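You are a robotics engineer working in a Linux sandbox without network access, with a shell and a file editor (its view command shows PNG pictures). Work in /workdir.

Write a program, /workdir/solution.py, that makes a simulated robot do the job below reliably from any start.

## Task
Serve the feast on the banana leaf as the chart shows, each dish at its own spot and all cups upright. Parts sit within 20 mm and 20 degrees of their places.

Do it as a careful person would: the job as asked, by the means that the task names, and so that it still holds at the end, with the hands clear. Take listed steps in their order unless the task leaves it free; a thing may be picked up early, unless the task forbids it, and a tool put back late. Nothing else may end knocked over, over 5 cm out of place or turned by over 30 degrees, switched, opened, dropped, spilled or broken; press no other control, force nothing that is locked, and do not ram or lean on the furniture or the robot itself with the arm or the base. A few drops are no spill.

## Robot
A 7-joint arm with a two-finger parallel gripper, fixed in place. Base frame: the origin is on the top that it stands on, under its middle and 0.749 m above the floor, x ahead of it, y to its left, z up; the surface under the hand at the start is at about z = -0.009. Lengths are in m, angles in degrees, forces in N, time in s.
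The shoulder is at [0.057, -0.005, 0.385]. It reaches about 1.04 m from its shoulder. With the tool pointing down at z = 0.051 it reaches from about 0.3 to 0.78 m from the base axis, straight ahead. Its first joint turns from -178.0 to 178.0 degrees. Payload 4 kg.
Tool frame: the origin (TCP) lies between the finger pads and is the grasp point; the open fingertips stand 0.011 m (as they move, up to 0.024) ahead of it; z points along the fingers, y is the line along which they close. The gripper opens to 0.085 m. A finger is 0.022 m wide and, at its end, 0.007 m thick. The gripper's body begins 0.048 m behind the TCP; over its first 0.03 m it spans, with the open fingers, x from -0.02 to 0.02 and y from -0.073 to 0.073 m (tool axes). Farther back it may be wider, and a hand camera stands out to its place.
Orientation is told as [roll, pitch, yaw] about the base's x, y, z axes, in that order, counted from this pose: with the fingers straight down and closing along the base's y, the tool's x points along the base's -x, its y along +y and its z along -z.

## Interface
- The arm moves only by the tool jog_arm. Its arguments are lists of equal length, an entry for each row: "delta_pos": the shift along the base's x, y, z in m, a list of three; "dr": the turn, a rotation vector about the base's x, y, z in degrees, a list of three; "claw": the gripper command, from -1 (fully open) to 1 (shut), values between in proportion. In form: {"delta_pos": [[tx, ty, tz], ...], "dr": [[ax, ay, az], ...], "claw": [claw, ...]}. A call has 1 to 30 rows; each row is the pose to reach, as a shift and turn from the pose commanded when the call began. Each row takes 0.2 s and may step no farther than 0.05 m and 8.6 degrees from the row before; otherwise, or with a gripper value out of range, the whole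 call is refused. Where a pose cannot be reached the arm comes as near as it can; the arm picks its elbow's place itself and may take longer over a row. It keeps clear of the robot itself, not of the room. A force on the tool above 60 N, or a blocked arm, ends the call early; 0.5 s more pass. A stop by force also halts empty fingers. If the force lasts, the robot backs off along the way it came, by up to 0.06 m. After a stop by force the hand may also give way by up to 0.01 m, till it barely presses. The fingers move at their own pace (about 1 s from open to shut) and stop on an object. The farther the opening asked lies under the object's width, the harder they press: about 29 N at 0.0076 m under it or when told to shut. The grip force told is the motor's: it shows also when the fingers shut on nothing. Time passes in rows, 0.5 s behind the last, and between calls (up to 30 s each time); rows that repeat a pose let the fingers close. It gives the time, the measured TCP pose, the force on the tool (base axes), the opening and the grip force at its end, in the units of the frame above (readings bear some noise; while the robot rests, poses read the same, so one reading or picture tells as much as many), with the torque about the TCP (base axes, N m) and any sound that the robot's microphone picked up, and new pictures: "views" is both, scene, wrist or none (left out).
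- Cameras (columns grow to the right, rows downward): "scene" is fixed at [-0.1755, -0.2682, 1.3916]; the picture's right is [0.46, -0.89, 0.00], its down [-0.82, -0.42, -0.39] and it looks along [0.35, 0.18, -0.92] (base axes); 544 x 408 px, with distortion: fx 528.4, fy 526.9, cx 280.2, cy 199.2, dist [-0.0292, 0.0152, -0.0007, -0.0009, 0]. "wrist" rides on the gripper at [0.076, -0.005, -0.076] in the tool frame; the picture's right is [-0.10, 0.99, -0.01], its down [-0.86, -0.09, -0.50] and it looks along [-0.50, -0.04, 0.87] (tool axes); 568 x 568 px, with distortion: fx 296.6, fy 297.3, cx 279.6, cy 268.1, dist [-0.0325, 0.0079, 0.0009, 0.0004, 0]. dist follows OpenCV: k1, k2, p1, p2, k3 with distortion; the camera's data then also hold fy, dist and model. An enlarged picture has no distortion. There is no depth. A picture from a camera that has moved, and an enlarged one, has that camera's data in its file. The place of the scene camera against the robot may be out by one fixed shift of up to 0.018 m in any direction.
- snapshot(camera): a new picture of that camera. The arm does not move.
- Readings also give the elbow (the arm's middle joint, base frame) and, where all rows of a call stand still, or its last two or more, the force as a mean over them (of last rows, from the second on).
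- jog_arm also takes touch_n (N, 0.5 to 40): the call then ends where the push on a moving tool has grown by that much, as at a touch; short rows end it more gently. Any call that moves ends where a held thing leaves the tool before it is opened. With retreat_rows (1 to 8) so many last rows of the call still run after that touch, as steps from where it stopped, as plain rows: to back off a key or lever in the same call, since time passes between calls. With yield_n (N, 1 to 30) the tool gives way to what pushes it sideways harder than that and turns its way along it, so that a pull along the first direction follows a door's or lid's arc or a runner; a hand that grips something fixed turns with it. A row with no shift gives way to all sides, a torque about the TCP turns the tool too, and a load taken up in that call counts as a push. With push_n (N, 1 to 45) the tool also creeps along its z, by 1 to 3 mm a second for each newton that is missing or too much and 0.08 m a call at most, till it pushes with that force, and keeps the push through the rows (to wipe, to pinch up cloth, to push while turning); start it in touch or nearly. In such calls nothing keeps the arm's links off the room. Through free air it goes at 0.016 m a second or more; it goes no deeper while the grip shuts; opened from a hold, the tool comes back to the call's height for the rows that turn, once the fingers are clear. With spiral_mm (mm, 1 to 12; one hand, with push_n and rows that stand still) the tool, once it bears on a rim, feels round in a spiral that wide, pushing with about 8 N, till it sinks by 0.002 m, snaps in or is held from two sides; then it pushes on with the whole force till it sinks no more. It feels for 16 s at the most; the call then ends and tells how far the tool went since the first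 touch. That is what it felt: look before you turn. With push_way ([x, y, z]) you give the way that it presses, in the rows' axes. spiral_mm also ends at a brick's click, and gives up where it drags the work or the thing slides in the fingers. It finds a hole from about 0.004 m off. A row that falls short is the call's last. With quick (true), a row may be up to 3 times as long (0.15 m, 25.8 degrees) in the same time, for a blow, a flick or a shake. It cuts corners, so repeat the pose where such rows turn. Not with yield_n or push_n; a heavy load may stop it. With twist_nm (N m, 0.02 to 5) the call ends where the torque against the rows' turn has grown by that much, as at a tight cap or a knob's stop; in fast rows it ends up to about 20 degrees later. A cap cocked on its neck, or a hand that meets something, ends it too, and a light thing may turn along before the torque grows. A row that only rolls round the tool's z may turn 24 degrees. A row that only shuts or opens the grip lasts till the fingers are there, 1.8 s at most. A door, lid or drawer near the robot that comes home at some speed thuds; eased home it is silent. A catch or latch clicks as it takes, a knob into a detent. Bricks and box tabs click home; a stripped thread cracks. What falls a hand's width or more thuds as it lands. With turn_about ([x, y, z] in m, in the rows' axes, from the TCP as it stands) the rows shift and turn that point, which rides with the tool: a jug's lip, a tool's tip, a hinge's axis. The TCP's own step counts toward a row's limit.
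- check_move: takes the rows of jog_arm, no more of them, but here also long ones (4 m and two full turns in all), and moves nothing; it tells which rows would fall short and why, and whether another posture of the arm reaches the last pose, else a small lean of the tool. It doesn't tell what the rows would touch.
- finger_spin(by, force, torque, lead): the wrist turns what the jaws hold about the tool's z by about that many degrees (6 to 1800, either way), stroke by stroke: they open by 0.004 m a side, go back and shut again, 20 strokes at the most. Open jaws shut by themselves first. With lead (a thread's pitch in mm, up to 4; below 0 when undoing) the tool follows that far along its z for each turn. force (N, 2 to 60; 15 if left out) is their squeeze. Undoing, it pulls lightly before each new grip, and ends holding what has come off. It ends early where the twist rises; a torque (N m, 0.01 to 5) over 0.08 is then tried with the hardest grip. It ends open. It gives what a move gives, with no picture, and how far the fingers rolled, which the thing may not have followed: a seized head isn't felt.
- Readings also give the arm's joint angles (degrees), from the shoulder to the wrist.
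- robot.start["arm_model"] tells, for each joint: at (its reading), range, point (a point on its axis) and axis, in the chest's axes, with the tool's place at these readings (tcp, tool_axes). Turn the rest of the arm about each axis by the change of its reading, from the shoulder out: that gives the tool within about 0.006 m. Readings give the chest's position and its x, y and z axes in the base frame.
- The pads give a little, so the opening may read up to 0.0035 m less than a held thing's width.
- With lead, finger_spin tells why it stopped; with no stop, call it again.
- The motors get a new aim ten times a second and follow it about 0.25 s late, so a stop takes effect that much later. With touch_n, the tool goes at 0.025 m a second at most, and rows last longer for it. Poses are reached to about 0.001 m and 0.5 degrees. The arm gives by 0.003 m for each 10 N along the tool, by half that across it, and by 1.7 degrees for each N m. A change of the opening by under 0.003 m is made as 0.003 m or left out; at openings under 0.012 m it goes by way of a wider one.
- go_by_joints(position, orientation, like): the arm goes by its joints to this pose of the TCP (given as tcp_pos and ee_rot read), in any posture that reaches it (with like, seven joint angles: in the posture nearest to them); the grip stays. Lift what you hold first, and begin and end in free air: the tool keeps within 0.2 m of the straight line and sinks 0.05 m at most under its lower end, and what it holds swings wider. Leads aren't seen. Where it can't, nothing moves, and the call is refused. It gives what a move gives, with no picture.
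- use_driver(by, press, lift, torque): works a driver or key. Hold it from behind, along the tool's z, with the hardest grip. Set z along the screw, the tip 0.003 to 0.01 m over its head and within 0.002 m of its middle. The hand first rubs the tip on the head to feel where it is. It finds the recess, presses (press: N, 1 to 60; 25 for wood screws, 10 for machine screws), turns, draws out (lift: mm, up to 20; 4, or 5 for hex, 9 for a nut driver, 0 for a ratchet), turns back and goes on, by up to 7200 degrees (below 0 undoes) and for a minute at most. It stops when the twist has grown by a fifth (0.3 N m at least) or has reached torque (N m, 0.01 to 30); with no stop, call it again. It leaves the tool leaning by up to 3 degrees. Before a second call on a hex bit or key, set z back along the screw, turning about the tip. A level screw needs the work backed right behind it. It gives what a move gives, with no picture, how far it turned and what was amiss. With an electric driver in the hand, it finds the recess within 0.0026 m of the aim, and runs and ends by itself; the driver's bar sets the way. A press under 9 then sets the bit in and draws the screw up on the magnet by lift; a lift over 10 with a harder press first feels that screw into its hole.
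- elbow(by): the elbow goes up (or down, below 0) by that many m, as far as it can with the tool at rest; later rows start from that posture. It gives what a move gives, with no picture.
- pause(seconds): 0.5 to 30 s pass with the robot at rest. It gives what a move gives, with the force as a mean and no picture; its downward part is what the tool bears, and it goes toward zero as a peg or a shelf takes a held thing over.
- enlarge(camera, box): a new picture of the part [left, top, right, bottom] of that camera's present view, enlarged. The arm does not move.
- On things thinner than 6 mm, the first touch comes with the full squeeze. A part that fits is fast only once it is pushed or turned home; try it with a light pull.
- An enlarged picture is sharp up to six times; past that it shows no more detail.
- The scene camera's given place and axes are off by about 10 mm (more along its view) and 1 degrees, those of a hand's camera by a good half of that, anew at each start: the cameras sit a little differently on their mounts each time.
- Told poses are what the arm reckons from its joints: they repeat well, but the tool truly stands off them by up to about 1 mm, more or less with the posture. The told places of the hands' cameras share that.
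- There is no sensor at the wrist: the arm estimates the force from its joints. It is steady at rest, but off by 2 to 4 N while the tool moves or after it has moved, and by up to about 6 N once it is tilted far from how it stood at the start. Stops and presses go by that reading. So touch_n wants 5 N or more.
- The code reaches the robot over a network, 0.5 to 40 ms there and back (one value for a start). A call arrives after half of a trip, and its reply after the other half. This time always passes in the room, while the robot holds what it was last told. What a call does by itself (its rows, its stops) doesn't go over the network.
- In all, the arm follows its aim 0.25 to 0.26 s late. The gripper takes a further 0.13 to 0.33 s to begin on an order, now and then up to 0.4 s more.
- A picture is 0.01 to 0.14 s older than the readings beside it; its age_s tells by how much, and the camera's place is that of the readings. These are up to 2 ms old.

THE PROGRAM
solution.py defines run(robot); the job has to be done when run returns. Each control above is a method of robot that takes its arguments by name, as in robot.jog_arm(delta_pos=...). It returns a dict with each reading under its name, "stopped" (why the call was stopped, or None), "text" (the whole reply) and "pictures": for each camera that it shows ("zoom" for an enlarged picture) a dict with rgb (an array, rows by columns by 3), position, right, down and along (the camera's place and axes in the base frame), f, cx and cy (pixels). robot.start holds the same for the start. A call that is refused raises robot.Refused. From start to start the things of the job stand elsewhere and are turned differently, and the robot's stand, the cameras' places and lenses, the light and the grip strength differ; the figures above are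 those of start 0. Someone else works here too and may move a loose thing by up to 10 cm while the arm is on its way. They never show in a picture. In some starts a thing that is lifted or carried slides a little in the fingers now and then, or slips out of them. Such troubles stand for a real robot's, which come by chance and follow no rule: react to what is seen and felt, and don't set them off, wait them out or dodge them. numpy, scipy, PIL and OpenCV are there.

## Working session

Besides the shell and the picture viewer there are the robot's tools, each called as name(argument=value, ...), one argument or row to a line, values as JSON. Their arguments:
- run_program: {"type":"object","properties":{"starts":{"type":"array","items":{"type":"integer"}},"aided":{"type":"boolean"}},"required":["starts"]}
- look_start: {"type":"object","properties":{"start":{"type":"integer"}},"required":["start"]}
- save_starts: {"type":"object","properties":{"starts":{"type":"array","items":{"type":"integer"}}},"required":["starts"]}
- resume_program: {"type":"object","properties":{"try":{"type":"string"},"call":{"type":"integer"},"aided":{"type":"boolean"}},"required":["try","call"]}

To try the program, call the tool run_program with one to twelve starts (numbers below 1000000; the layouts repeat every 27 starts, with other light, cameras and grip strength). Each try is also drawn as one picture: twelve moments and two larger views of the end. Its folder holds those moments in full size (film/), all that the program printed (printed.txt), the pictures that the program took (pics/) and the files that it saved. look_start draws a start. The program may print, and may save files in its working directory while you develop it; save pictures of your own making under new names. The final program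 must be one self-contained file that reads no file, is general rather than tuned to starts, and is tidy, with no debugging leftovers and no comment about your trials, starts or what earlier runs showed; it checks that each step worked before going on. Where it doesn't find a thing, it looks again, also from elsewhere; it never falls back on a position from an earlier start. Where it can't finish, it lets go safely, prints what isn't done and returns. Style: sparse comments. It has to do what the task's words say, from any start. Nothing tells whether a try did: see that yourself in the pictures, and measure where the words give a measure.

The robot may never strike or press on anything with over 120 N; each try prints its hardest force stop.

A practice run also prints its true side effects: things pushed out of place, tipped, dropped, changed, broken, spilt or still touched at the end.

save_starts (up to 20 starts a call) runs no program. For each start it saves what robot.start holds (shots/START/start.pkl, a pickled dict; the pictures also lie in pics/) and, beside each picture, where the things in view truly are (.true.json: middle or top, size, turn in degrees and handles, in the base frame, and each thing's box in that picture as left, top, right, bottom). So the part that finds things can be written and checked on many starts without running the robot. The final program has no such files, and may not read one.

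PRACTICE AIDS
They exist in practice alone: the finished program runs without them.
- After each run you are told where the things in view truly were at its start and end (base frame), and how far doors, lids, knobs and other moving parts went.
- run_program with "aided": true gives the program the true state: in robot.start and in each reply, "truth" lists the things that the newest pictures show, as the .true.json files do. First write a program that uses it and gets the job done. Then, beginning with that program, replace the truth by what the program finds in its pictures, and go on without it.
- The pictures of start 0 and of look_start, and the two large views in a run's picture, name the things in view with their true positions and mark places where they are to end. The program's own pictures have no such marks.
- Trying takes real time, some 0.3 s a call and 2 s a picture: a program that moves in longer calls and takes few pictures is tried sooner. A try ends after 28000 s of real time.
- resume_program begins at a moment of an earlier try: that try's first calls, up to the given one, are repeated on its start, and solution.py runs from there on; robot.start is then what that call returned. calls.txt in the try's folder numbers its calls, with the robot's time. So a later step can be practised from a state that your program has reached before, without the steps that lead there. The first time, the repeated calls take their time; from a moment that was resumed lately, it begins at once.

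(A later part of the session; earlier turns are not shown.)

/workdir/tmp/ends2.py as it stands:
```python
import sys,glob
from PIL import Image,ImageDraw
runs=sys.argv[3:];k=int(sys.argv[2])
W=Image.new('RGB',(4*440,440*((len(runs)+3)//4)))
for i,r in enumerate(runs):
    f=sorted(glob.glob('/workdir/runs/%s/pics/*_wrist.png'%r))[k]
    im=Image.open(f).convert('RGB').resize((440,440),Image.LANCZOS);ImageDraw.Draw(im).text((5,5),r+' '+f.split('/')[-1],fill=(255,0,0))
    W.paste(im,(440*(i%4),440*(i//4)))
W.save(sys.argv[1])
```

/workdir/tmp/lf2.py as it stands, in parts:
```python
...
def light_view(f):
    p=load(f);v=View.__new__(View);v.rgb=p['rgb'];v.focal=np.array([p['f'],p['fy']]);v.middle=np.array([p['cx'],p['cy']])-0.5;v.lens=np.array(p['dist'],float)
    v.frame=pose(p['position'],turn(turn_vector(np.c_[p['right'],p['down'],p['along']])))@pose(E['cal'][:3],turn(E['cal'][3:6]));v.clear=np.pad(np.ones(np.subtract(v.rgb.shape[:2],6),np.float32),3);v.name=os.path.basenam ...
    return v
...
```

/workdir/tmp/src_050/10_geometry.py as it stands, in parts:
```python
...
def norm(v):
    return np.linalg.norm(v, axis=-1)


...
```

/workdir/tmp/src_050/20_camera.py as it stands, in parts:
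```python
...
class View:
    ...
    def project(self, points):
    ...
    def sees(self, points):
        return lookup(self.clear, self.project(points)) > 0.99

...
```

run_program(
  starts=[810,811,814,815,816,820,821,822,825,826,827,828],
)

```text
start 810: the program ran to its end; ended at 856 s after 404 calls; force stops 0; side effects: none; picture: runs/050_start810/film.png
truly, at the start (base frame, m): thoran cup middle [0.361, -0.402, 0.018], turned -25.0 degrees; curd relish cup middle [0.334, 0.279, 0.018], turned 165.0 degrees; beetroot relish cup middle [0.418, 0.195, 0.018], turned 64.0 degrees; avial cup middle [0.307, 0.215, 0.018], turned 159.0 degrees; fried bean cup middle [0.261, -0.225, 0.02], turned 45.0 degrees; pumpkin curry cup middle [0.561, -0.325, 0.018], turned 74.0 degrees; ginger pickle cup middle [0.446, -0.408, 0.015], turned 33.0 degrees; mango pickle cup middle [0.335, -0.301, 0.015], turned -33.0 degrees; jaggery payasam tumbler middle [0.482, 0.395, 0.031], turned -11.0 degrees; milk payasam tumbler middle [0.473, -0.502, 0.031], turned -56.0 degrees; red rice mound middle [0.359, 0.076, 0.023], turned 17.0 degrees; red rice mound middle [0.459, 0.268, 0.021], turned 72.0 degrees; small pappadam middle [0.237, -0.491, 0.012], turned 124.0 degrees; rice fritter middle [0.455, 0.081, 0.019], turned 75.0 degrees; jaggery banana chunk middle [0.357, 0.137, 0.014], turned -22.0 degrees; jaggery banana chunk middle [0.172, -0.302, 0.012], turned -80.0 degrees
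truly, at the end (base frame, m): thoran cup middle [0.459, -0.163, 0.02], turned 4.0 degrees; curd relish cup middle [0.453, -0.031, 0.02], turned 111.0 degrees; beetroot relish cup middle [0.456, -0.096, 0.02], turned -10.0 degrees; avial cup middle [0.463, -0.231, 0.02], turned 73.0 degrees; fried bean cup middle [0.392, -0.167, 0.02], turned 64.0 degrees; pumpkin curry cup middle [0.396, -0.233, 0.02], turned 91.0 degrees; ginger pickle cup middle [0.428, 0.088, 0.017], turned 95.0 degrees; mango pickle cup middle [0.451, 0.033, 0.017], turned 15.0 degrees; lime pickle cup middle [0.391, 0.03, 0.017], turned -41.0 degrees; jaggery payasam tumbler middle [0.285, -0.239, 0.033], turned -105.0 degrees; milk payasam tumbler middle [0.281, -0.173, 0.033], turned -44.0 degrees; red rice mound middle [0.3, -0.025, 0.023], turned -12.0 degrees; red rice mound middle [0.303, -0.096, 0.023], turned 25.0 degrees; small pappadam middle [0.278, 0.047, 0.014], turned -142.0 degrees; rice fritter middle [0.383, -0.067, 0.019], turned 44.0 degrees; jaggery banana chunk middle [0.382, 0.126, 0.014], turned 3.0 degrees
The feast is served.

start 811: the program ran to its end; ended at 947 s after 402 calls; force stops 0; side effects: none; picture: runs/050_start811/film.png
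truly, at the start (base frame, m): thoran cup middle [0.257, -0.3, 0.023], turned 129.0 degrees; curd relish cup middle [0.415, 0.243, 0.025], turned -131.0 degrees; beetroot relish cup middle [0.565, -0.195, 0.023], turned -19.0 degrees; avial cup middle [0.302, 0.307, 0.023], turned -33.0 degrees; fried bean cup middle [0.497, 0.426, 0.023], turned -77.0 degrees; pumpkin curry cup middle [0.465, -0.345, 0.023], turned 126.0 degrees; ginger pickle cup middle [0.256, 0.418, 0.02], turned 33.0 degrees; mango pickle cup middle [0.323, -0.147, 0.022], turned -59.0 degrees; lime pickle cup middle [0.365, -0.331, 0.02], turned 141.0 degrees; jaggery payasam tumbler middle [0.341, 0.39, 0.036], turned 66.0 degrees; milk payasam tumbler middle [0.119, -0.163, 0.019], turned -84.0 degrees; red rice mound middle [0.206, 0.302, 0.026], turned -76.0 degrees; red rice mound middle [0.383, 0.137, 0.028], turned -15.0 degrees; small pappadam middle [0.248, -0.217, 0.018], turned -140.0 degrees; rice fritter middle [0.334, 0.235, 0.024], turned -35.0 degrees; jaggery banana chunk middle [0.452, 0.519, 0.006], turned 38.0 degrees
truly, at the end (base frame, m): thoran cup middle [0.454, -0.057, 0.025], turned 125.0 degrees; curd relish cup middle [0.45, 0.071, 0.025], turned -161.0 degrees; beetroot relish cup middle [0.452, 0.007, 0.025], turned -46.0 degrees; avial cup middle [0.456, -0.12, 0.025], turned -103.0 degrees; fried bean cup middle [0.388, -0.057, 0.025], turned -136.0 degrees; pumpkin curry cup middle [0.391, -0.122, 0.025], turned 142.0 degrees; ginger pickle cup middle [0.428, 0.184, 0.022], turned -11.0 degrees; mango pickle cup middle [0.449, 0.131, 0.022], turned 3.0 degrees; lime pickle cup middle [0.393, 0.129, 0.022], turned -151.0 degrees; jaggery payasam tumbler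 middle [0.284, -0.125, 0.037], turned -19.0 degrees; milk payasam tumbler middle [0.283, -0.061, 0.037], turned -18.0 degrees; red rice mound middle [0.306, 0.012, 0.028], turned -139.0 degrees; red rice mound middle [0.304, 0.079, 0.028], turned -16.0 degrees; small pappadam middle [0.285, 0.148, 0.02], turned -61.0 degrees; rice fritter middle [0.383, 0.038, 0.024], turned -65.0 degrees; jaggery banana chunk middle [0.388, 0.221, 0.019], turned 1.0 degrees
The feast is served.

start 814: the program ran to its end; ended at 907 s after 416 calls; force stops 0; side effects: none; picture: runs/050_start814/film.png
truly, at the start (base frame, m): thoran cup middle [0.189, 0.482, 0.022], turned 174.0 degrees; curd relish cup middle [0.357, -0.065, 0.022], turned -45.0 degrees; beetroot relish cup middle [0.048, 0.484, 0.022], turned 137.0 degrees; avial cup middle [0.28, -0.017, 0.022], turned -164.0 degrees; fried bean cup middle [0.517, -0.081, 0.022], turned -20.0 degrees; pumpkin curry cup middle [0.103, 0.406, 0.022], turned -171.0 degrees; ginger pickle cup middle [0.46, -0.007, 0.02], turned -162.0 degrees; mango pickle cup middle [0.593, 0.021, 0.02], turned -123.0 degrees; lime pickle cup middle [0.031, 0.389, 0.02], turned -23.0 degrees; jaggery payasam tumbler middle [0.14, 0.299, 0.036], turned -146.0 degrees; milk payasam tumbler middle [0.513, -0.214, 0.035], turned 57.0 degrees; red rice mound middle [0.241, 0.149, 0.028], turned 141.0 degrees; red rice mound middle [0.058, 0.326, 0.026], turned -143.0 degrees; small pappadam middle [0.618, 0.144, 0.017], turned -114.0 degrees; rice fritter middle [-0.054, 0.336, 0.021], turned 55.0 degrees; jaggery banana chunk middle [0.194, 0.328, 0.019], turned -144.0 degrees
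truly, at the end (base frame, m): thoran cup middle [0.424, 0.193, 0.024], turned 129.0 degrees; curd relish cup middle [0.326, 0.269, 0.024], turned 8.0 degrees; beetroot relish cup middle [0.373, 0.231, 0.024], turned 85.0 degrees; avial cup middle [0.473, 0.155, 0.024], turned 139.0 degrees; fried bean cup middle [0.385, 0.143, 0.024], turned 17.0 degrees; pumpkin curry cup middle [0.434, 0.104, 0.024], turned 85.0 degrees; ginger pickle cup middle [0.227, 0.322, 0.021], turned -98.0 degrees; mango pickle cup middle [0.28, 0.305, 0.021], turned -72.0 degrees; lime pickle cup middle [0.246, 0.261, 0.021], turned -71.0 degrees; jaggery payasam tumbler middle [0.369, 0.024, 0.036], turned 139.0 degrees; milk payasam tumbler middle [0.321, 0.062, 0.036], turned 90.0 degrees; red rice mound middle [0.228, 0.162, 0.028], turned 145.0 degrees; red rice mound middle [0.28, 0.123, 0.028], turned 155.0 degrees; small pappadam middle [0.165, 0.191, 0.019], turned -66.0 degrees; rice fritter middle [0.309, 0.198, 0.023], turned -11.0 degrees; jaggery banana chunk middle [0.173, 0.314, 0.019], turned -128.0 degrees
The beet slipped out; looking for it again.
The pumpkin slipped out; looking for it again.
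The feast is served.

start 815: the program ran to its end; ended at 933 s after 425 calls; force stops 0; side effects: none; picture: runs/050_start815/film.png
truly, at the start (base frame, m): thoran cup middle [0.123, 0.365, 0.023], turned -103.0 degrees; curd relish cup middle [0.241, 0.421, 0.023], turned -167.0 degrees; beetroot relish cup middle [0.277, -0.076, 0.021], turned -34.0 degrees; avial cup middle [0.153, 0.56, 0.021], turned 1.0 degrees; fried bean cup middle [0.037, 0.458, 0.021], turned 80.0 degrees; pumpkin curry cup middle [0.57, 0.148, 0.021], turned 4.0 degrees; ginger pickle cup middle [-0.042, 0.373, 0.018], turned -119.0 degrees; mango pickle cup middle [0.364, 0.03, 0.02], turned 0.0 degrees; lime pickle cup middle [0.592, -0.02, 0.018], turned 117.0 degrees; jaggery payasam tumbler middle [0.218, 0.318, 0.037], turned 15.0 degrees; milk payasam tumbler middle [0.433, 0.13, 0.037], turned 77.0 degrees; red rice mound middle [0.08, 0.522, 0.025], turned -176.0 degrees; red rice mound middle [0.476, -0.08, 0.025], turned -152.0 degrees; small pappadam middle [0.439, -0.203, 0.016], turned -157.0 degrees; rice fritter middle [-0.084, 0.397, 0.02], turned 60.0 degrees; jaggery banana chunk middle [0.006, 0.538, 0.015], turned 161.0 degrees
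truly, at the end (base frame, m): thoran cup middle [0.417, 0.202, 0.023], turned -146.0 degrees; curd relish cup middle [0.332, 0.31, 0.023], turned 168.0 degrees; beetroot relish cup middle [0.374, 0.257, 0.023], turned -70.0 degrees; avial cup middle [0.459, 0.147, 0.023], turned -52.0 degrees; fried bean cup middle [0.361, 0.158, 0.023], turned 15.0 degrees; pumpkin curry cup middle [0.403, 0.103, 0.023], turned 67.0 degrees; ginger pickle cup middle [0.239, 0.394, 0.02], turned -149.0 degrees; mango pickle cup middle [0.292, 0.361, 0.02], turned 54.0 degrees; lime pickle cup middle [0.243, 0.323, 0.02], turned -158.0 degrees; jaggery payasam tumbler middle [0.313, 0.033, 0.037], turned -38.0 degrees; milk payasam tumbler middle [0.271, 0.086, 0.037], turned 56.0 degrees; red rice mound middle [0.198, 0.223, 0.027], turned 150.0 degrees; red rice mound middle [0.244, 0.165, 0.027], turned -103.0 degrees; small pappadam middle [0.136, 0.271, 0.018], turned -60.0 degrees; rice fritter middle [0.294, 0.237, 0.022], turned 21.0 degrees; jaggery banana chunk middle [0.18, 0.398, 0.017], turned 128.0 degrees
The chunk slipped out; looking for it again.
The feast is served.

start 816: the program ran to its end; ended at 822 s after 374 calls; force stops 0; side effects: none; picture: runs/050_start816/film.png
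truly, at the start (base frame, m): thoran cup middle [0.425, 0.088, 0.02], turned 123.0 degrees; curd relish cup middle [0.614, 0.121, 0.019], turned -109.0 degrees; beetroot relish cup middle [0.254, -0.461, 0.019], turned -124.0 degrees; avial cup middle [0.57, 0.016, 0.019], turned -138.0 degrees; fried bean cup middle [0.072, -0.338, 0.019], turned 62.0 degrees; pumpkin curry cup middle [0.048, -0.175, 0.019], turned 118.0 degrees; ginger pickle cup middle [0.509, 0.114, 0.016], turned -69.0 degrees; mango pickle cup middle [0.154, -0.222, 0.018], turned -119.0 degrees; lime pickle cup middle [0.472, 0.263, 0.016], turned 123.0 degrees; jaggery payasam tumbler middle [0.619, 0.184, 0.031], turned -146.0 degrees; milk payasam tumbler middle [0.276, -0.306, 0.033], turned 57.0 degrees; red rice mound middle [0.344, -0.041, 0.024], turned -45.0 degrees; red rice mound middle [0.425, -0.076, 0.024], turned -22.0 degrees; small pappadam middle [0.076, -0.466, 0.013], turned -129.0 degrees; rice fritter middle [0.173, -0.395, 0.018], turned 110.0 degrees; jaggery banana chunk middle [0.681, 0.121, 0.013], turned 81.0 degrees
truly, at the end (base frame, m): thoran cup middle [0.333, -0.25, 0.021], turned 73.0 degrees; curd relish cup middle [0.418, -0.149, 0.021], turned -142.0 degrees; beetroot relish cup middle [0.376, -0.199, 0.021], turned -90.0 degrees; avial cup middle [0.294, -0.298, 0.021], turned 164.0 degrees; fried bean cup middle [0.283, -0.206, 0.021], turned 113.0 degrees; pumpkin curry cup middle [0.241, -0.255, 0.021], turned 140.0 degrees; ginger pickle cup middle [0.476, -0.047, 0.018], turned -94.0 degrees; mango pickle cup middle [0.456, -0.102, 0.018], turned -61.0 degrees; lime pickle cup middle [0.412, -0.066, 0.018], turned 72.0 degrees; jaggery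 payasam tumbler middle [0.159, -0.186, 0.033], turned 129.0 degrees; milk payasam tumbler middle [0.199, -0.139, 0.033], turned 70.0 degrees; red rice mound middle [0.309, -0.045, 0.024], turned -41.0 degrees; red rice mound middle [0.264, -0.098, 0.024], turned -35.0 degrees; small pappadam middle [0.342, 0.021, 0.015], turned -39.0 degrees; rice fritter middle [0.342, -0.129, 0.02], turned -139.0 degrees; jaggery banana chunk middle [0.469, 0.011, 0.015], turned 50.0 degrees
The feast is served.

start 820: the program ran to its end; ended at 915 s after 427 calls; force stops 0; side effects: none; picture: runs/050_start820/film.png
truly, at the start (base frame, m): thoran cup middle [0.336, 0.298, 0.018], turned 5.0 degrees; curd relish cup middle [0.427, 0.294, 0.018], turned 175.0 degrees; beetroot relish cup middle [0.262, 0.345, 0.017], turned 33.0 degrees; avial cup middle [0.389, 0.43, 0.017], turned -90.0 degrees; fried bean cup middle [0.553, -0.213, 0.017], turned -37.0 degrees; pumpkin curry cup middle [0.199, -0.144, 0.017], turned -57.0 degrees; ginger pickle cup middle [0.465, -0.33, 0.014], turned 47.0 degrees; mango pickle cup middle [0.363, 0.476, 0.014], turned -164.0 degrees; lime pickle cup middle [0.257, 0.455, 0.014], turned 107.0 degrees; jaggery payasam tumbler middle [0.416, 0.48, 0.029], turned -45.0 degrees; milk payasam tumbler middle [0.266, -0.046, 0.03], turned 151.0 degrees; red rice mound middle [0.339, -0.269, 0.02], turned 165.0 degrees; red rice mound middle [0.534, 0.451, 0.02], turned -169.0 degrees; rice fritter middle [0.317, -0.175, 0.016], turned 159.0 degrees; jaggery banana chunk middle [0.499, 0.328, 0.011], turned -25.0 degrees; jaggery banana chunk middle [0.235, -0.31, 0.011], turned -67.0 degrees
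truly, at the end (base frame, m): thoran cup middle [0.453, -0.003, 0.018], turned -33.0 degrees; curd relish cup middle [0.455, 0.12, 0.018], turned 158.0 degrees; beetroot relish cup middle [0.454, 0.059, 0.018], turned -13.0 degrees; avial cup middle [0.453, -0.062, 0.018], turned -158.0 degrees; fried bean cup middle [0.393, -0.001, 0.018], turned -20.0 degrees; pumpkin curry cup middle [0.391, -0.061, 0.018], turned -127.0 degrees; ginger pickle cup middle [0.439, 0.231, 0.016], turned 118.0 degrees; mango pickle cup middle [0.456, 0.179, 0.016], turned 121.0 degrees; lime pickle cup middle [0.403, 0.18, 0.016], turned 63.0 degrees; jaggery payasam tumbler middle [0.287, -0.06, 0.03], turned -119.0 degrees; milk payasam tumbler middle [0.289, 0.0, 0.03], turned 156.0 degrees; red rice mound middle [0.313, 0.069, 0.022], turned -134.0 degrees; red rice mound middle [0.314, 0.134, 0.022], turned 177.0 degrees; small pappadam middle [0.299, 0.2, 0.013], turned -115.0 degrees; rice fritter middle [0.387, 0.091, 0.017], turned -157.0 degrees; jaggery banana chunk middle [0.399, 0.268, 0.013], turned -2.0 degrees
No hold on the chunk; looking for it again.
The feast is served.

start 821: the program ran to its end; ended at 881 s after 409 calls; force stops 0; side effects: none; picture: runs/050_start821/film.png
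truly, at the start (base frame, m): thoran cup middle [0.338, 0.516, 0.019], turned 55.0 degrees; curd relish cup middle [0.422, 0.527, 0.018], turned -84.0 degrees; beetroot relish cup middle [0.503, 0.035, 0.017], turned 162.0 degrees; avial cup middle [0.444, 0.609, 0.017], turned -151.0 degrees; fried bean cup middle [0.283, 0.17, 0.019], turned -38.0 degrees; pumpkin curry cup middle [0.299, -0.053, 0.017], turned -53.0 degrees; ginger pickle cup middle [0.195, 0.705, 0.003], turned 110.0 degrees; mango pickle cup middle [0.291, 0.057, 0.014], turned -168.0 degrees; lime pickle cup middle [0.463, -0.046, 0.014], turned 118.0 degrees; jaggery payasam tumbler middle [0.557, 0.621, 0.03], turned 158.0 degrees; milk payasam tumbler middle [0.474, -0.127, 0.03], turned 83.0 degrees; red rice mound middle [0.354, 0.32, 0.022], turned -178.0 degrees; red rice mound middle [0.323, 0.621, 0.02], turned -7.0 degrees; small pappadam middle [0.27, -0.136, 0.003], turned -3.0 degrees; rice fritter middle [0.499, 0.688, 0.016], turned 131.0 degrees; jaggery banana chunk middle [0.508, 0.516, 0.011], turned 106.0 degrees
truly, at the end (base frame, m): thoran cup middle [0.458, 0.188, 0.019], turned 49.0 degrees; curd relish cup middle [0.473, 0.321, 0.019], turned -75.0 degrees; beetroot relish cup middle [0.467, 0.254, 0.019], turned -157.0 degrees; avial cup middle [0.453, 0.121, 0.019], turned -178.0 degrees; fried bean cup middle [0.391, 0.194, 0.019], turned -59.0 degrees; pumpkin curry cup middle [0.388, 0.124, 0.019], turned 45.0 degrees; ginger pickle cup middle [0.461, 0.446, 0.016], turned 72.0 degrees; mango pickle cup middle [0.48, 0.384, 0.016], turned -99.0 degrees; lime pickle cup middle [0.419, 0.391, 0.016], turned 173.0 degrees; jaggery payasam tumbler middle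 [0.273, 0.137, 0.032], turned 30.0 degrees; milk payasam tumbler middle [0.28, 0.202, 0.032], turned 148.0 degrees; red rice mound middle [0.313, 0.278, 0.022], turned -178.0 degrees; red rice mound middle [0.319, 0.349, 0.022], turned -20.0 degrees; small pappadam middle [0.307, 0.423, 0.013], turned 54.0 degrees; rice fritter middle [0.396, 0.296, 0.018], turned 107.0 degrees; jaggery banana chunk middle [0.423, 0.488, 0.013], turned 84.0 degrees
The rice did not lift; looking for it again.
The feast is served.

start 822: the program ran to its end; ended at 1224 s after 541 calls; force stops 0; side effects: none; picture: runs/050_start822/film.png
truly, at the start (base frame, m): thoran cup middle [0.186, 0.49, 0.025], turned -107.0 degrees; curd relish cup middle [0.668, 0.003, 0.025], turned -130.0 degrees; beetroot relish cup middle [0.551, -0.177, 0.025], turned 74.0 degrees; avial cup middle [0.128, 0.357, 0.025], turned 144.0 degrees; fried bean cup middle [0.421, -0.178, 0.025], turned -124.0 degrees; pumpkin curry cup middle [0.126, 0.271, 0.025], turned 43.0 degrees; ginger pickle cup middle [0.058, 0.294, 0.022], turned 64.0 degrees; mango pickle cup middle [0.453, -0.018, 0.024], turned -63.0 degrees; lime pickle cup middle [0.025, 0.404, 0.022], turned 97.0 degrees; jaggery payasam tumbler middle [0.263, 0.411, 0.037], turned -116.0 degrees; milk payasam tumbler middle [0.517, 0.093, 0.039], turned 73.0 degrees; red rice mound middle [0.344, 0.129, 0.03], turned -90.0 degrees; red rice mound middle [0.33, 0.244, 0.03], turned -154.0 degrees; small pappadam middle [0.306, -0.064, 0.02], turned -27.0 degrees; rice fritter middle [0.651, -0.075, 0.024], turned 104.0 degrees; jaggery banana chunk middle [0.162, 0.239, 0.019], turned 64.0 degrees
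truly, at the end (base frame, m): thoran cup middle [0.485, 0.123, 0.026], turned -162.0 degrees; curd relish cup middle [0.394, 0.21, 0.027], turned -94.0 degrees; beetroot relish cup middle [0.438, 0.167, 0.026], turned 118.0 degrees; avial cup middle [0.529, 0.081, 0.026], turned 81.0 degrees; fried bean cup middle [0.438, 0.079, 0.026], turned -93.0 degrees; pumpkin curry cup middle [0.482, 0.035, 0.026], turned -170.0 degrees; ginger pickle cup middle [0.299, 0.275, 0.024], turned 65.0 degrees; mango pickle cup middle [0.35, 0.252, 0.024], turned -20.0 degrees; lime pickle cup middle [0.314, 0.214, 0.024], turned 46.0 degrees; jaggery payasam tumbler middle [0.409, -0.039, 0.039], turned -131.0 degrees; milk payasam tumbler middle [0.365, 0.002, 0.039], turned 62.0 degrees; red rice mound middle [0.333, 0.069, 0.03], turned -111.0 degrees; red rice mound middle [0.286, 0.117, 0.03], turned -132.0 degrees; small pappadam middle [0.224, 0.152, 0.021], turned 20.0 degrees; rice fritter middle [0.367, 0.141, 0.026], turned 87.0 degrees; jaggery banana chunk middle [0.095, 0.18, 0.019], turned 64.0 degrees
No hold on the chunk; looking for it again.
Not served: chunk.

start 825: the program ran to its end; ended at 954 s after 434 calls; force stops 0; side effects: none; picture: runs/050_start825/film.png
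truly, at the start (base frame, m): thoran cup middle [0.158, 0.333, 0.021], turned 115.0 degrees; curd relish cup middle [0.474, -0.112, 0.019], turned -143.0 degrees; beetroot relish cup middle [0.456, 0.089, 0.021], turned -139.0 degrees; avial cup middle [0.263, -0.07, 0.019], turned -43.0 degrees; fried bean cup middle [0.381, -0.172, 0.019], turned -159.0 degrees; pumpkin curry cup middle [0.176, 0.427, 0.019], turned 109.0 degrees; ginger pickle cup middle [-0.069, 0.355, 0.016], turned -165.0 degrees; mango pickle cup middle [0.381, 0.017, 0.018], turned -76.0 degrees; lime pickle cup middle [0.054, 0.316, 0.016], turned -101.0 degrees; jaggery payasam tumbler middle [0.155, 0.558, 0.031], turned 141.0 degrees; milk payasam tumbler middle [0.415, -0.235, 0.031], turned 107.0 degrees; red rice mound middle [0.268, 0.49, 0.022], turned 159.0 degrees; red rice mound middle [0.116, 0.624, 0.018], turned 63.0 degrees; small pappadam middle [0.075, 0.516, 0.014], turned -54.0 degrees; rice fritter middle [0.524, -0.056, 0.018], turned 126.0 degrees; jaggery banana chunk middle [0.0, 0.337, 0.013], turned 120.0 degrees
truly, at the end (base frame, m): thoran cup middle [0.428, 0.161, 0.021], turned 65.0 degrees; curd relish cup middle [0.352, 0.258, 0.021], turned -91.0 degrees; beetroot relish cup middle [0.389, 0.21, 0.021], turned -115.0 degrees; avial cup middle [0.466, 0.116, 0.021], turned -51.0 degrees; fried bean cup middle [0.379, 0.123, 0.021], turned -116.0 degrees; pumpkin curry cup middle [0.418, 0.076, 0.021], turned 45.0 degrees; ginger pickle cup middle [0.268, 0.334, 0.018], turned 142.0 degrees; mango pickle cup middle [0.316, 0.303, 0.018], turned -25.0 degrees; lime pickle cup middle [0.273, 0.269, 0.018], turned -164.0 degrees; jaggery payasam tumbler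 middle [0.338, 0.013, 0.033], turned 62.0 degrees; milk payasam tumbler middle [0.3, 0.059, 0.033], turned 151.0 degrees; red rice mound middle [0.235, 0.18, 0.024], turned 144.0 degrees; red rice mound middle [0.273, 0.129, 0.024], turned 108.0 degrees; small pappadam middle [0.181, 0.22, 0.016], turned -48.0 degrees; rice fritter middle [0.319, 0.193, 0.02], turned -167.0 degrees; jaggery banana chunk middle [0.216, 0.336, 0.015], turned 129.0 degrees
The feast is served.

start 826: the program ran to its end; ended at 856 s after 383 calls; force stops 0; side effects: none; picture: runs/050_start826/film.png
truly, at the start (base frame, m): thoran cup middle [0.219, -0.314, 0.02], turned -77.0 degrees; curd relish cup middle [0.53, -0.327, 0.02], turned 118.0 degrees; beetroot relish cup middle [0.373, 0.262, 0.02], turned -172.0 degrees; avial cup middle [0.268, 0.183, 0.02], turned -88.0 degrees; fried bean cup middle [0.256, 0.277, 0.02], turned -97.0 degrees; pumpkin curry cup middle [0.351, 0.19, 0.02], turned 50.0 degrees; ginger pickle cup middle [0.326, -0.333, 0.018], turned 29.0 degrees; mango pickle cup middle [0.15, 0.227, 0.018], turned 75.0 degrees; lime pickle cup middle [0.105, 0.299, 0.018], turned -11.0 degrees; jaggery payasam tumbler middle [0.406, -0.513, 0.033], turned 69.0 degrees; milk payasam tumbler middle [0.189, 0.319, 0.033], turned -146.0 degrees; red rice mound middle [0.321, -0.475, 0.024], turned -33.0 degrees; red rice mound middle [0.45, 0.232, 0.024], turned 157.0 degrees; small pappadam middle [0.306, -0.249, 0.017], turned -46.0 degrees; rice fritter middle [0.436, -0.375, 0.019], turned -124.0 degrees; jaggery banana chunk middle [0.223, 0.158, 0.015], turned -165.0 degrees
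truly, at the end (base frame, m): thoran cup middle [0.429, -0.169, 0.022], turned -43.0 degrees; curd relish cup middle [0.419, -0.044, 0.022], turned 154.0 degrees; beetroot relish cup middle [0.424, -0.106, 0.022], turned 144.0 degrees; avial cup middle [0.434, -0.232, 0.022], turned -154.0 degrees; fried bean cup middle [0.367, -0.174, 0.022], turned 166.0 degrees; pumpkin curry cup middle [0.372, -0.236, 0.022], turned -9.0 degrees; ginger pickle cup middle [0.39, 0.065, 0.019], turned 98.0 degrees; mango pickle cup middle [0.414, 0.014, 0.019], turned -13.0 degrees; lime pickle cup middle [0.359, 0.008, 0.019], turned -37.0 degrees; jaggery payasam tumbler middle [0.267, -0.247, 0.035], turned 78.0 degrees; milk payasam tumbler middle [0.262, -0.184, 0.035], turned 103.0 degrees; red rice mound middle [0.28, -0.112, 0.026], turned -35.0 degrees; red rice mound middle [0.275, -0.046, 0.026], turned 113.0 degrees; small pappadam middle [0.252, 0.021, 0.017], turned 11.0 degrees; rice fritter middle [0.356, -0.081, 0.021], turned -88.0 degrees; jaggery banana chunk middle [0.349, 0.099, 0.017], turned -176.0 degrees
The ginger slipped out; looking for it again.
The feast is served.

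start 827: the program ran to its end; ended at 818 s after 384 calls; force stops 0; side effects: none; picture: runs/050_start827/film.png
truly, at the start (base frame, m): thoran cup middle [0.384, 0.247, 0.024], turned 123.0 degrees; curd relish cup middle [0.457, 0.295, 0.024], turned 136.0 degrees; beetroot relish cup middle [0.347, 0.333, 0.024], turned -86.0 degrees; avial cup middle [0.269, -0.502, 0.018], turned -69.0 degrees; fried bean cup middle [0.128, -0.317, 0.018], turned -88.0 degrees; pumpkin curry cup middle [0.49, -0.358, 0.024], turned 159.0 degrees; ginger pickle cup middle [0.502, 0.226, 0.021], turned 74.0 degrees; mango pickle cup middle [0.34, -0.369, 0.021], turned 51.0 degrees; lime pickle cup middle [0.178, 0.321, 0.021], turned -2.0 degrees; jaggery payasam tumbler middle [0.395, 0.054, 0.039], turned -18.0 degrees; milk payasam tumbler middle [0.429, -0.51, 0.025], turned -56.0 degrees; red rice mound middle [0.353, 0.146, 0.029], turned -121.0 degrees; red rice mound middle [0.249, 0.203, 0.027], turned -54.0 degrees; small pappadam middle [0.235, -0.213, 0.02], turned 67.0 degrees; rice fritter middle [0.278, -0.324, 0.023], turned 52.0 degrees; jaggery banana chunk middle [0.277, 0.32, 0.018], turned -105.0 degrees
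truly, at the end (base frame, m): thoran cup middle [0.438, -0.149, 0.026], turned 62.0 degrees; curd relish cup middle [0.437, -0.016, 0.026], turned 101.0 degrees; beetroot relish cup middle [0.439, -0.083, 0.026], turned -146.0 degrees; avial cup middle [0.438, -0.216, 0.026], turned -34.0 degrees; fried bean cup middle [0.372, -0.151, 0.026], turned -27.0 degrees; pumpkin curry cup middle [0.372, -0.217, 0.026], turned 178.0 degrees; ginger pickle cup middle [0.419, 0.103, 0.023], turned 72.0 degrees; mango pickle cup middle [0.438, 0.046, 0.023], turned 111.0 degrees; lime pickle cup middle [0.382, 0.047, 0.023], turned -59.0 degrees; jaggery payasam tumbler middle [0.261, -0.217, 0.039], turned -68.0 degrees; milk payasam tumbler middle [0.26, -0.15, 0.039], turned 7.0 degrees; red rice mound middle [0.287, -0.005, 0.029], turned 165.0 degrees; red rice mound middle [0.285, -0.075, 0.029], turned -121.0 degrees; small pappadam middle [0.266, 0.066, 0.02], turned 141.0 degrees; rice fritter middle [0.367, -0.05, 0.025], turned 95.0 degrees; jaggery banana chunk middle [0.375, 0.144, 0.02], turned -90.0 degrees
The feast is served.

start 828: the program ran to its end; ended at 890 s after 423 calls; force stops 0; side effects: none; picture: runs/050_start828/film.png
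truly, at the start (base frame, m): thoran cup middle [0.319, 0.664, 0.023], turned 141.0 degrees; curd relish cup middle [0.179, 0.071, 0.023], turned -29.0 degrees; beetroot relish cup middle [0.475, 0.515, 0.023], turned -44.0 degrees; avial cup middle [0.37, 0.519, 0.023], turned -94.0 degrees; fried bean cup middle [0.299, 0.537, 0.023], turned 165.0 degrees; pumpkin curry cup middle [0.245, -0.12, 0.023], turned 8.0 degrees; ginger pickle cup middle [0.169, 0.607, 0.02], turned -177.0 degrees; mango pickle cup middle [0.257, -0.001, 0.02], turned -168.0 degrees; lime pickle cup middle [0.384, -0.061, 0.02], turned -133.0 degrees; jaggery payasam tumbler middle [0.432, 0.413, 0.037], turned 80.0 degrees; milk payasam tumbler middle [0.333, -0.173, 0.035], turned -108.0 degrees; red rice mound middle [0.432, 0.596, 0.026], turned -8.0 degrees; red rice mound middle [0.506, -0.06, 0.026], turned 116.0 degrees; small pappadam middle [0.276, 0.136, 0.019], turned -80.0 degrees; rice fritter middle [0.363, 0.383, 0.024], turned 23.0 degrees; jaggery banana chunk middle [0.151, 0.55, 0.017], turned -108.0 degrees
truly, at the end (base frame, m): thoran cup middle [0.423, 0.15, 0.025], turned 95.0 degrees; curd relish cup middle [0.427, 0.272, 0.025], turned -152.0 degrees; beetroot relish cup middle [0.425, 0.211, 0.025], turned -61.0 degrees; avial cup middle [0.419, 0.089, 0.025], turned -136.0 degrees; fried bean cup middle [0.358, 0.151, 0.025], turned 133.0 degrees; pumpkin curry cup middle [0.358, 0.091, 0.025], turned 23.0 degrees; ginger pickle cup middle [0.415, 0.384, 0.022], turned 124.0 degrees; mango pickle cup middle [0.43, 0.33, 0.022], turned -65.0 degrees; lime pickle cup middle [0.376, 0.333, 0.022], turned -89.0 degrees; jaggery payasam tumbler middle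 [0.255, 0.097, 0.037], turned -27.0 degrees; milk payasam tumbler middle [0.258, 0.157, 0.037], turned -40.0 degrees; red rice mound middle [0.286, 0.291, 0.028], turned -18.0 degrees; red rice mound middle [0.284, 0.225, 0.028], turned 175.0 degrees; small pappadam middle [0.273, 0.359, 0.019], turned -49.0 degrees; rice fritter middle [0.36, 0.246, 0.024], turned 7.0 degrees; jaggery banana chunk middle [0.377, 0.423, 0.019], turned 178.0 degrees
The rice did not lift; looking for it again.
The feast is served.
```

```bash
cd /workdir; python3 tmp/ends2.py tmp/e1.png -5 $(cd runs; ls -d 050_*); python3 - <<'E'
from PIL import Image
im=Image.open('/workdir/tmp/e1.png');im.resize((1408,1056),Image.LANCZOS).save('/workdir/tmp/e1.png')
E
sed -n '/^def post_clearance/,$p' src/10_geometry.py; cd tmp; cat > lf10.py <<'E'
from lf2 import *
p=np.array([0.095,0.18,0.019]);ims=[]
for f in sorted(glob.glob('/workdir/runs/050_start822/pics/*_wrist.png'))[19:]:
    v=light_view(f)
    if v.sees(p[None])[0] and norm((v.eye-p)[:2])<0.22:
        im=v.rgb[...,::-1].copy();cv2.circle(im,tuple(v.project(p).round().astype(int).tolist()),25,(0,0,255),2);im=cv2.resize(im,(240,240),interpolation=cv2.INTER_AREA);cv2.putText(im,v.name,(3,230),0,0.6,(0,255,255),2);ims.append(im)
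print(len(ims));ims=ims[:18];ims+= [0*ims[0]]*(-len(ims)%6)
cv2.imwrite('l4.png',np.vstack([np.hstack(ims[i:i+6]) for i in range(0,len(ims),6)]))
E
python3 lf10.py
```

```text
def post_clearance(points):
    return norm((points - POST)[..., :2]) - 0.03


def body_clearance(points):
    """Distance to the robot's own plate, pedestal, column and camera post."""
    x, y, z = np.moveaxis(points, -1, 0)
    return np.min([outside(abs(x - 0.015) - 0.106, abs(y - 0.0425) - 0.173, abs(z - 0.085) - 0.017),
                   outside(np.hypot(x, y) - 0.105, z - 0.08),
                   outside(np.hypot(x - PIVOT[0], y) - 0.05, z - 0.44),
                   post_clearance(points)], 0)


27
```

View /workdir/tmp/e1.png

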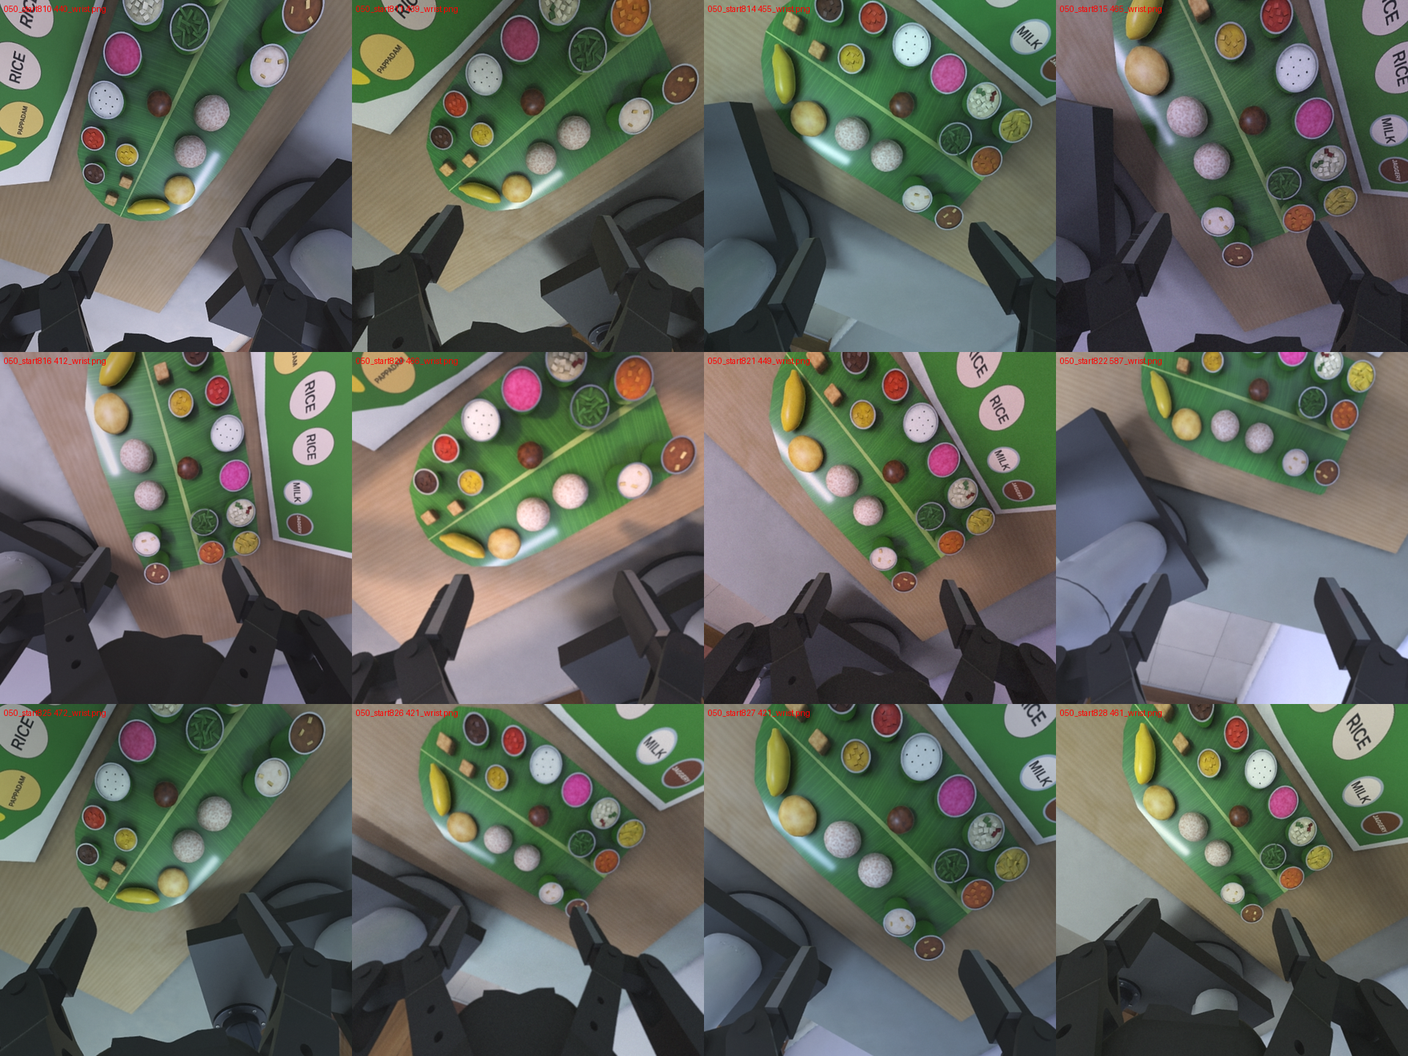

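View /workdir/tmp/l4.png

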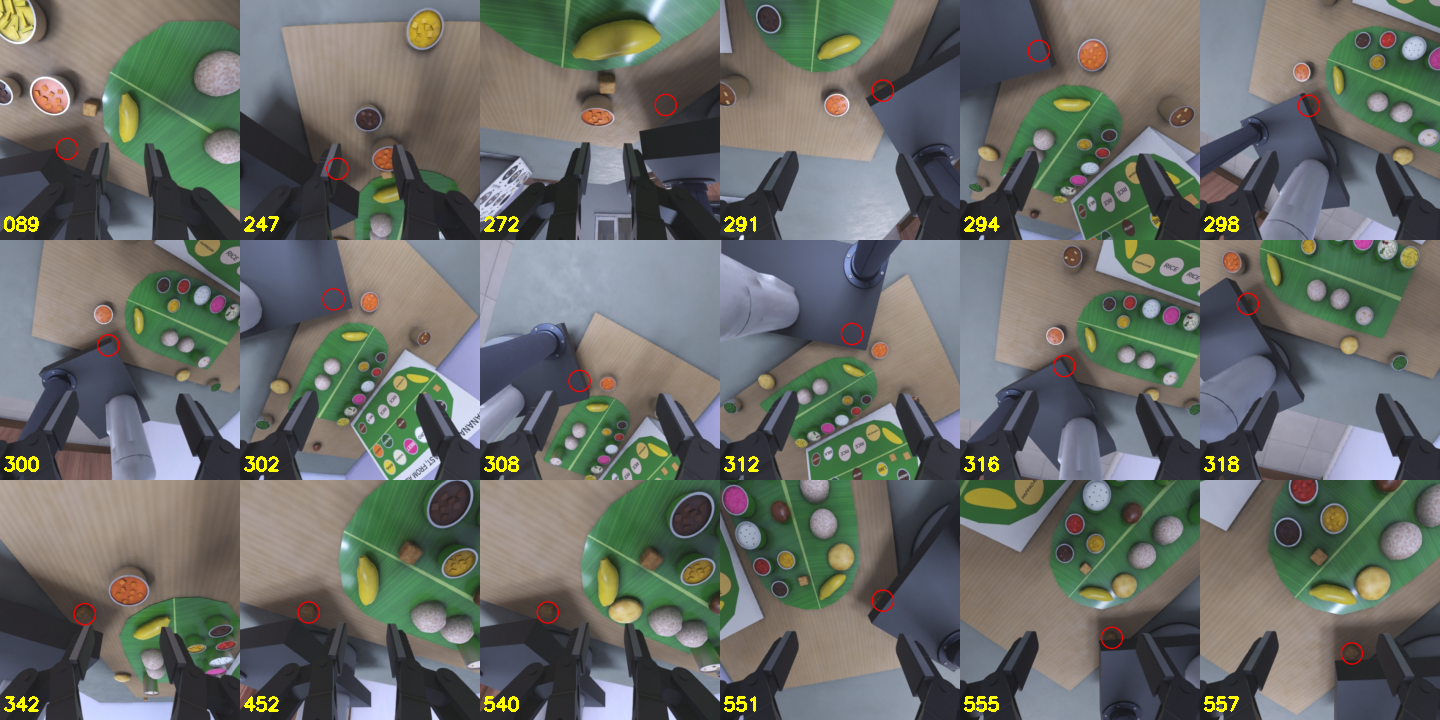

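```bash
cd /workdir; cat tmp/q8.py; sed -n 1,45p tmp/q2.py; sed -n '/def look_at/,/def rise/p' src/60_travel.py; sed -n '/^def tip_ahead/,/^def post_clearance/p' src/10_geometry.py
```

```text
from q2 import *
import os
def go8(run):
    N=[];S['PEEK']=False;T=[1e18]
    def note(*a):
        N.append(' '.join(map(str,a)))
        if time.time()-T[0]>40: raise TimeoutError
    S['note']=note
    fk,sc=world2(run,'first');sc.arm.squeeze=lambda:20;fe=Feast(sc,Waiter(sc));o=[];rng=np.random.default_rng(int(run[-3:]))
    start={d:d.frame for d in sc.dishes if d.frame is not None and not is_lying(d.frame)}
    for d,f in start.items():
        p=pos(f)+rng.uniform(0.05,0.1)*heading(rng.uniform(0,6.28))
        if not(body_clearance(p+0.06*Z)<0.06 or norm(p-PIVOT)>0.72 or bearing(p-PIVOT)>1.95 or sc.room.clearance(p)<0.05): o.append(None);continue
        for e in sc.dishes: e.frame=e.goal;e.lost=False;e.tries=1;e.parking=None
        d.frame=sc.finder.resting(d.shape,p,about(Z,rng.uniform(0,6.28)))[0]
        if min(spacing(e,d) for e in sc.dishes if e is not d)<0.01 or sc.pilot.fixed_gap(apply(d.frame,d.shape.points)).min()<0.003: continue
        N.clear();T[0]=t0=time.time()
        try: fe.work()
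        except TimeoutError: pass
        T[0]=1e18
        o.append((all(e.is_served() for e in sc.dishes),run[-3:],d.name,tuple(p[:2].round(3)),round(norm(p-PIVOT),2),round(np.degrees(bearing(p-PIVOT)))))
    return o
if __name__=='__main__':
    from multiprocessing import Pool
    cv2.setNumThreads(0)
    runs={int(f.split('/')[-2][9:])%27:f.split('/')[-2] for p in ('026','027','028','034','038','041') for f in sorted(glob.glob('/workdir/runs/%s*/first.pkl'%p))}
    R=sum(Pool(2).map(go8,list(runs.values()),1),[]);H=[r for r in R if r]
    print(len(runs),'layouts',len(R),'moves',len(H),'awkward',sum(not r[0] for r in H),'fail')
    for r in H:
        if not r[0]: print(*r[1:])
from q import *
from w import resume
import os
def world2(run,name='end'):
    run,room,D,F,views=resume(run,name)
    st=log_of(run)[0][2];st['pictures']['wrist']['rgb']=cv2.imread(st['pictures']['wrist']['file'])
    fk=F2(S,st);arm=Arm(fk);pilot=Pilot(arm,room);sc=Scout(pilot);sc.dishes,sc.finder=D,F
    sc.glance=sc.inspect=sc.recover=lambda *a:True
    pilot.rise();return fk,sc
def go2(run):
    N=[];S['PEEK']=False;S['note']=lambda *a:N.append(' '.join(map(str,a)))
    fk,sc=world2(run);fe=Feast(sc,Waiter(sc));o=[]
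    for d in sc.dishes: d.frame=d.goal;d.lost=False
    for d in sc.dishes[15:17]:
        for k in (0,1):
            sides=rot(d.goal)@about(Z,k*np.pi/2+np.array([0,np.pi]))@about(Y,np.pi/2)
            d.frame=sc.finder.resting(d.shape,pos(d.goal),sides[np.argmin(sides[:,:,2]@rot(sc.room.leaf)@(X+Y))])[0];d.tries=1;d.parked=False
            N.clear();fe.work()
            o.append(('ok ' if d.is_served() else 'FAIL ')+','.join(n.split()[5]+':'+n.split()[1] for n in N if n.startswith('route')));d.frame=d.goal
    return run[-3:]+' '+' | '.join(o)
if __name__=='__main__':
    from multiprocessing import Pool
    cv2.setNumThreads(0)
    for l in Pool(2).imap(go2,[os.path.basename(r) for r in sorted(glob.glob('/workdir/runs/02[67]*'))]): print(l,flush=True)
    def look_at(self, target, distance, way=-Z):
        """A picture of the target, taken as nearly along the given way as the arm allows."""
        outward = bearing(target - PIVOT)
        leans = np.array(list(product((0, -0.3, 0.3), (0, -0.3, 0.3, -0.6, 0.6), (0,))))
        rolls = np.radians((0, -50, 50, -100, 100, -150, 150))
        level = about(Z, outward + rolls) @ DOWN
        level = turn(-lean_to(level @ self.gaze)) @ level
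        axes = (turn(lean_to(way) + leans @ about(Z, outward).T)[:, None] @ level).reshape(-1, 3, 3)
        goals = pose(target - axes @ (self.eye + distance * self.gaze), axes)
        costs = (3 * norm(leans)[:, None] + 0.4 * abs(rolls)).ravel()
        fit = (self.hand_gap(goals) > 0.02) & within_reach(goals) & (apply(goals, self.hull)[..., 2].min(1) > 0.09)
        keep = np.flatnonzero(fit)[np.argsort(costs[fit])[:24]]
        if not len(keep) or self.travel(goals[keep], costs[keep], opening=FULL_OPEN) is None:
            return None
        return self.arm.look()


def tightness(gap, wanted, least):
    return np.where(gap > least, 3 * np.maximum(0, 1 - gap / wanted), np.inf)


def crowding(gaps, along, ample):
    """A cost for gaps that are narrower than those at the two ends of a way must be."""
    wanted = np.clip(along[..., [0, -1]].min(-1), 0.004, ample)
    return tightness(gaps, wanted, 0.4 * wanted)


def within_reach(frames):
    span = norm(pos(backed(frames, 0.31)) - PIVOT - 0.385 * Z)
    return (span > 0.252) & (span < 0.728)


def tip_ahead(opening):
    """How far the fingertips stand ahead of the TCP."""
    return np.sqrt(0.0575 ** 2 - (opening / 2 - 0.0057) ** 2) - 0.033


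def hand_parts(opening):
    """The hand as tapered blocks, each given by its eight corners in tool axes."""
    pad, tip = opening / 2, tip_ahead(opening)
    finger = [(tip, -0.011, 0.011, pad, pad + 0.007),
              (tip - 0.006, -0.011, 0.011, pad, pad + 0.013),
              (tip - 0.037, -0.011, 0.011, pad, pad + 0.014),
              (tip - 0.044, -0.02, 0.02, pad, pad + 0.031),
              (-0.072, -0.02, 0.02, 0.35 * pad, 0.065 + 0.2 * pad),
              (-0.1, -0.02, 0.02, 0.0, 0.072)]
    other = [(z, x0, x1, -y0, -y1) for z, x0, x1, y0, y1 in finger]
    palm = [(-0.06, -0.03, 0.03, -0.02, 0.02), (-0.085, -0.038, 0.038, -0.04, 0.04)]
    plug = [(z, -0.057, -0.03, -0.022, 0.022) for z in (-0.08, -0.125)]
    camera = [(z, 0.06, 0.1, -0.02, 0.02) for z in (-0.068, -0.115)]
    collar = [(z, -0.04, 0.073, -0.048, 0.048) for z in (-0.13, -0.165)]
    return [np.array([(x, y, z) for z, x0, x1, y0, y1 in ends for x in (x0, x1) for y in (y0, y1)])
            for part in (finger, other, palm, plug, camera, collar) for ends in zip(part, part[1:])]


def hand_points(opening, spacing):
    """Points on the hand's surface; the spacing grows with the distance from the tips."""
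    points = []
    for corners in hand_parts(opening):
        block = corners.reshape(2, 2, 2, 3)
        step = spacing * (1 + 25 * (tip_ahead(opening) - corners[0, 2]))
        counts = [int(np.ceil(norm(np.diff(block, axis=k)).max() / step)) + 1 for k in range(3)]
        blend = [np.linspace([1, 0], [0, 1], count) for count in counts]
        shell = np.ones(counts, bool)
        shell[1:-1, 1:-1, 1:-1] = False
        points.append(np.einsum('ai,bj,ck,ijkn->abcn', *blend, block)[shell])
    return np.unique(np.vstack(points).round(4), axis=0)


def post_clearance(points):
```

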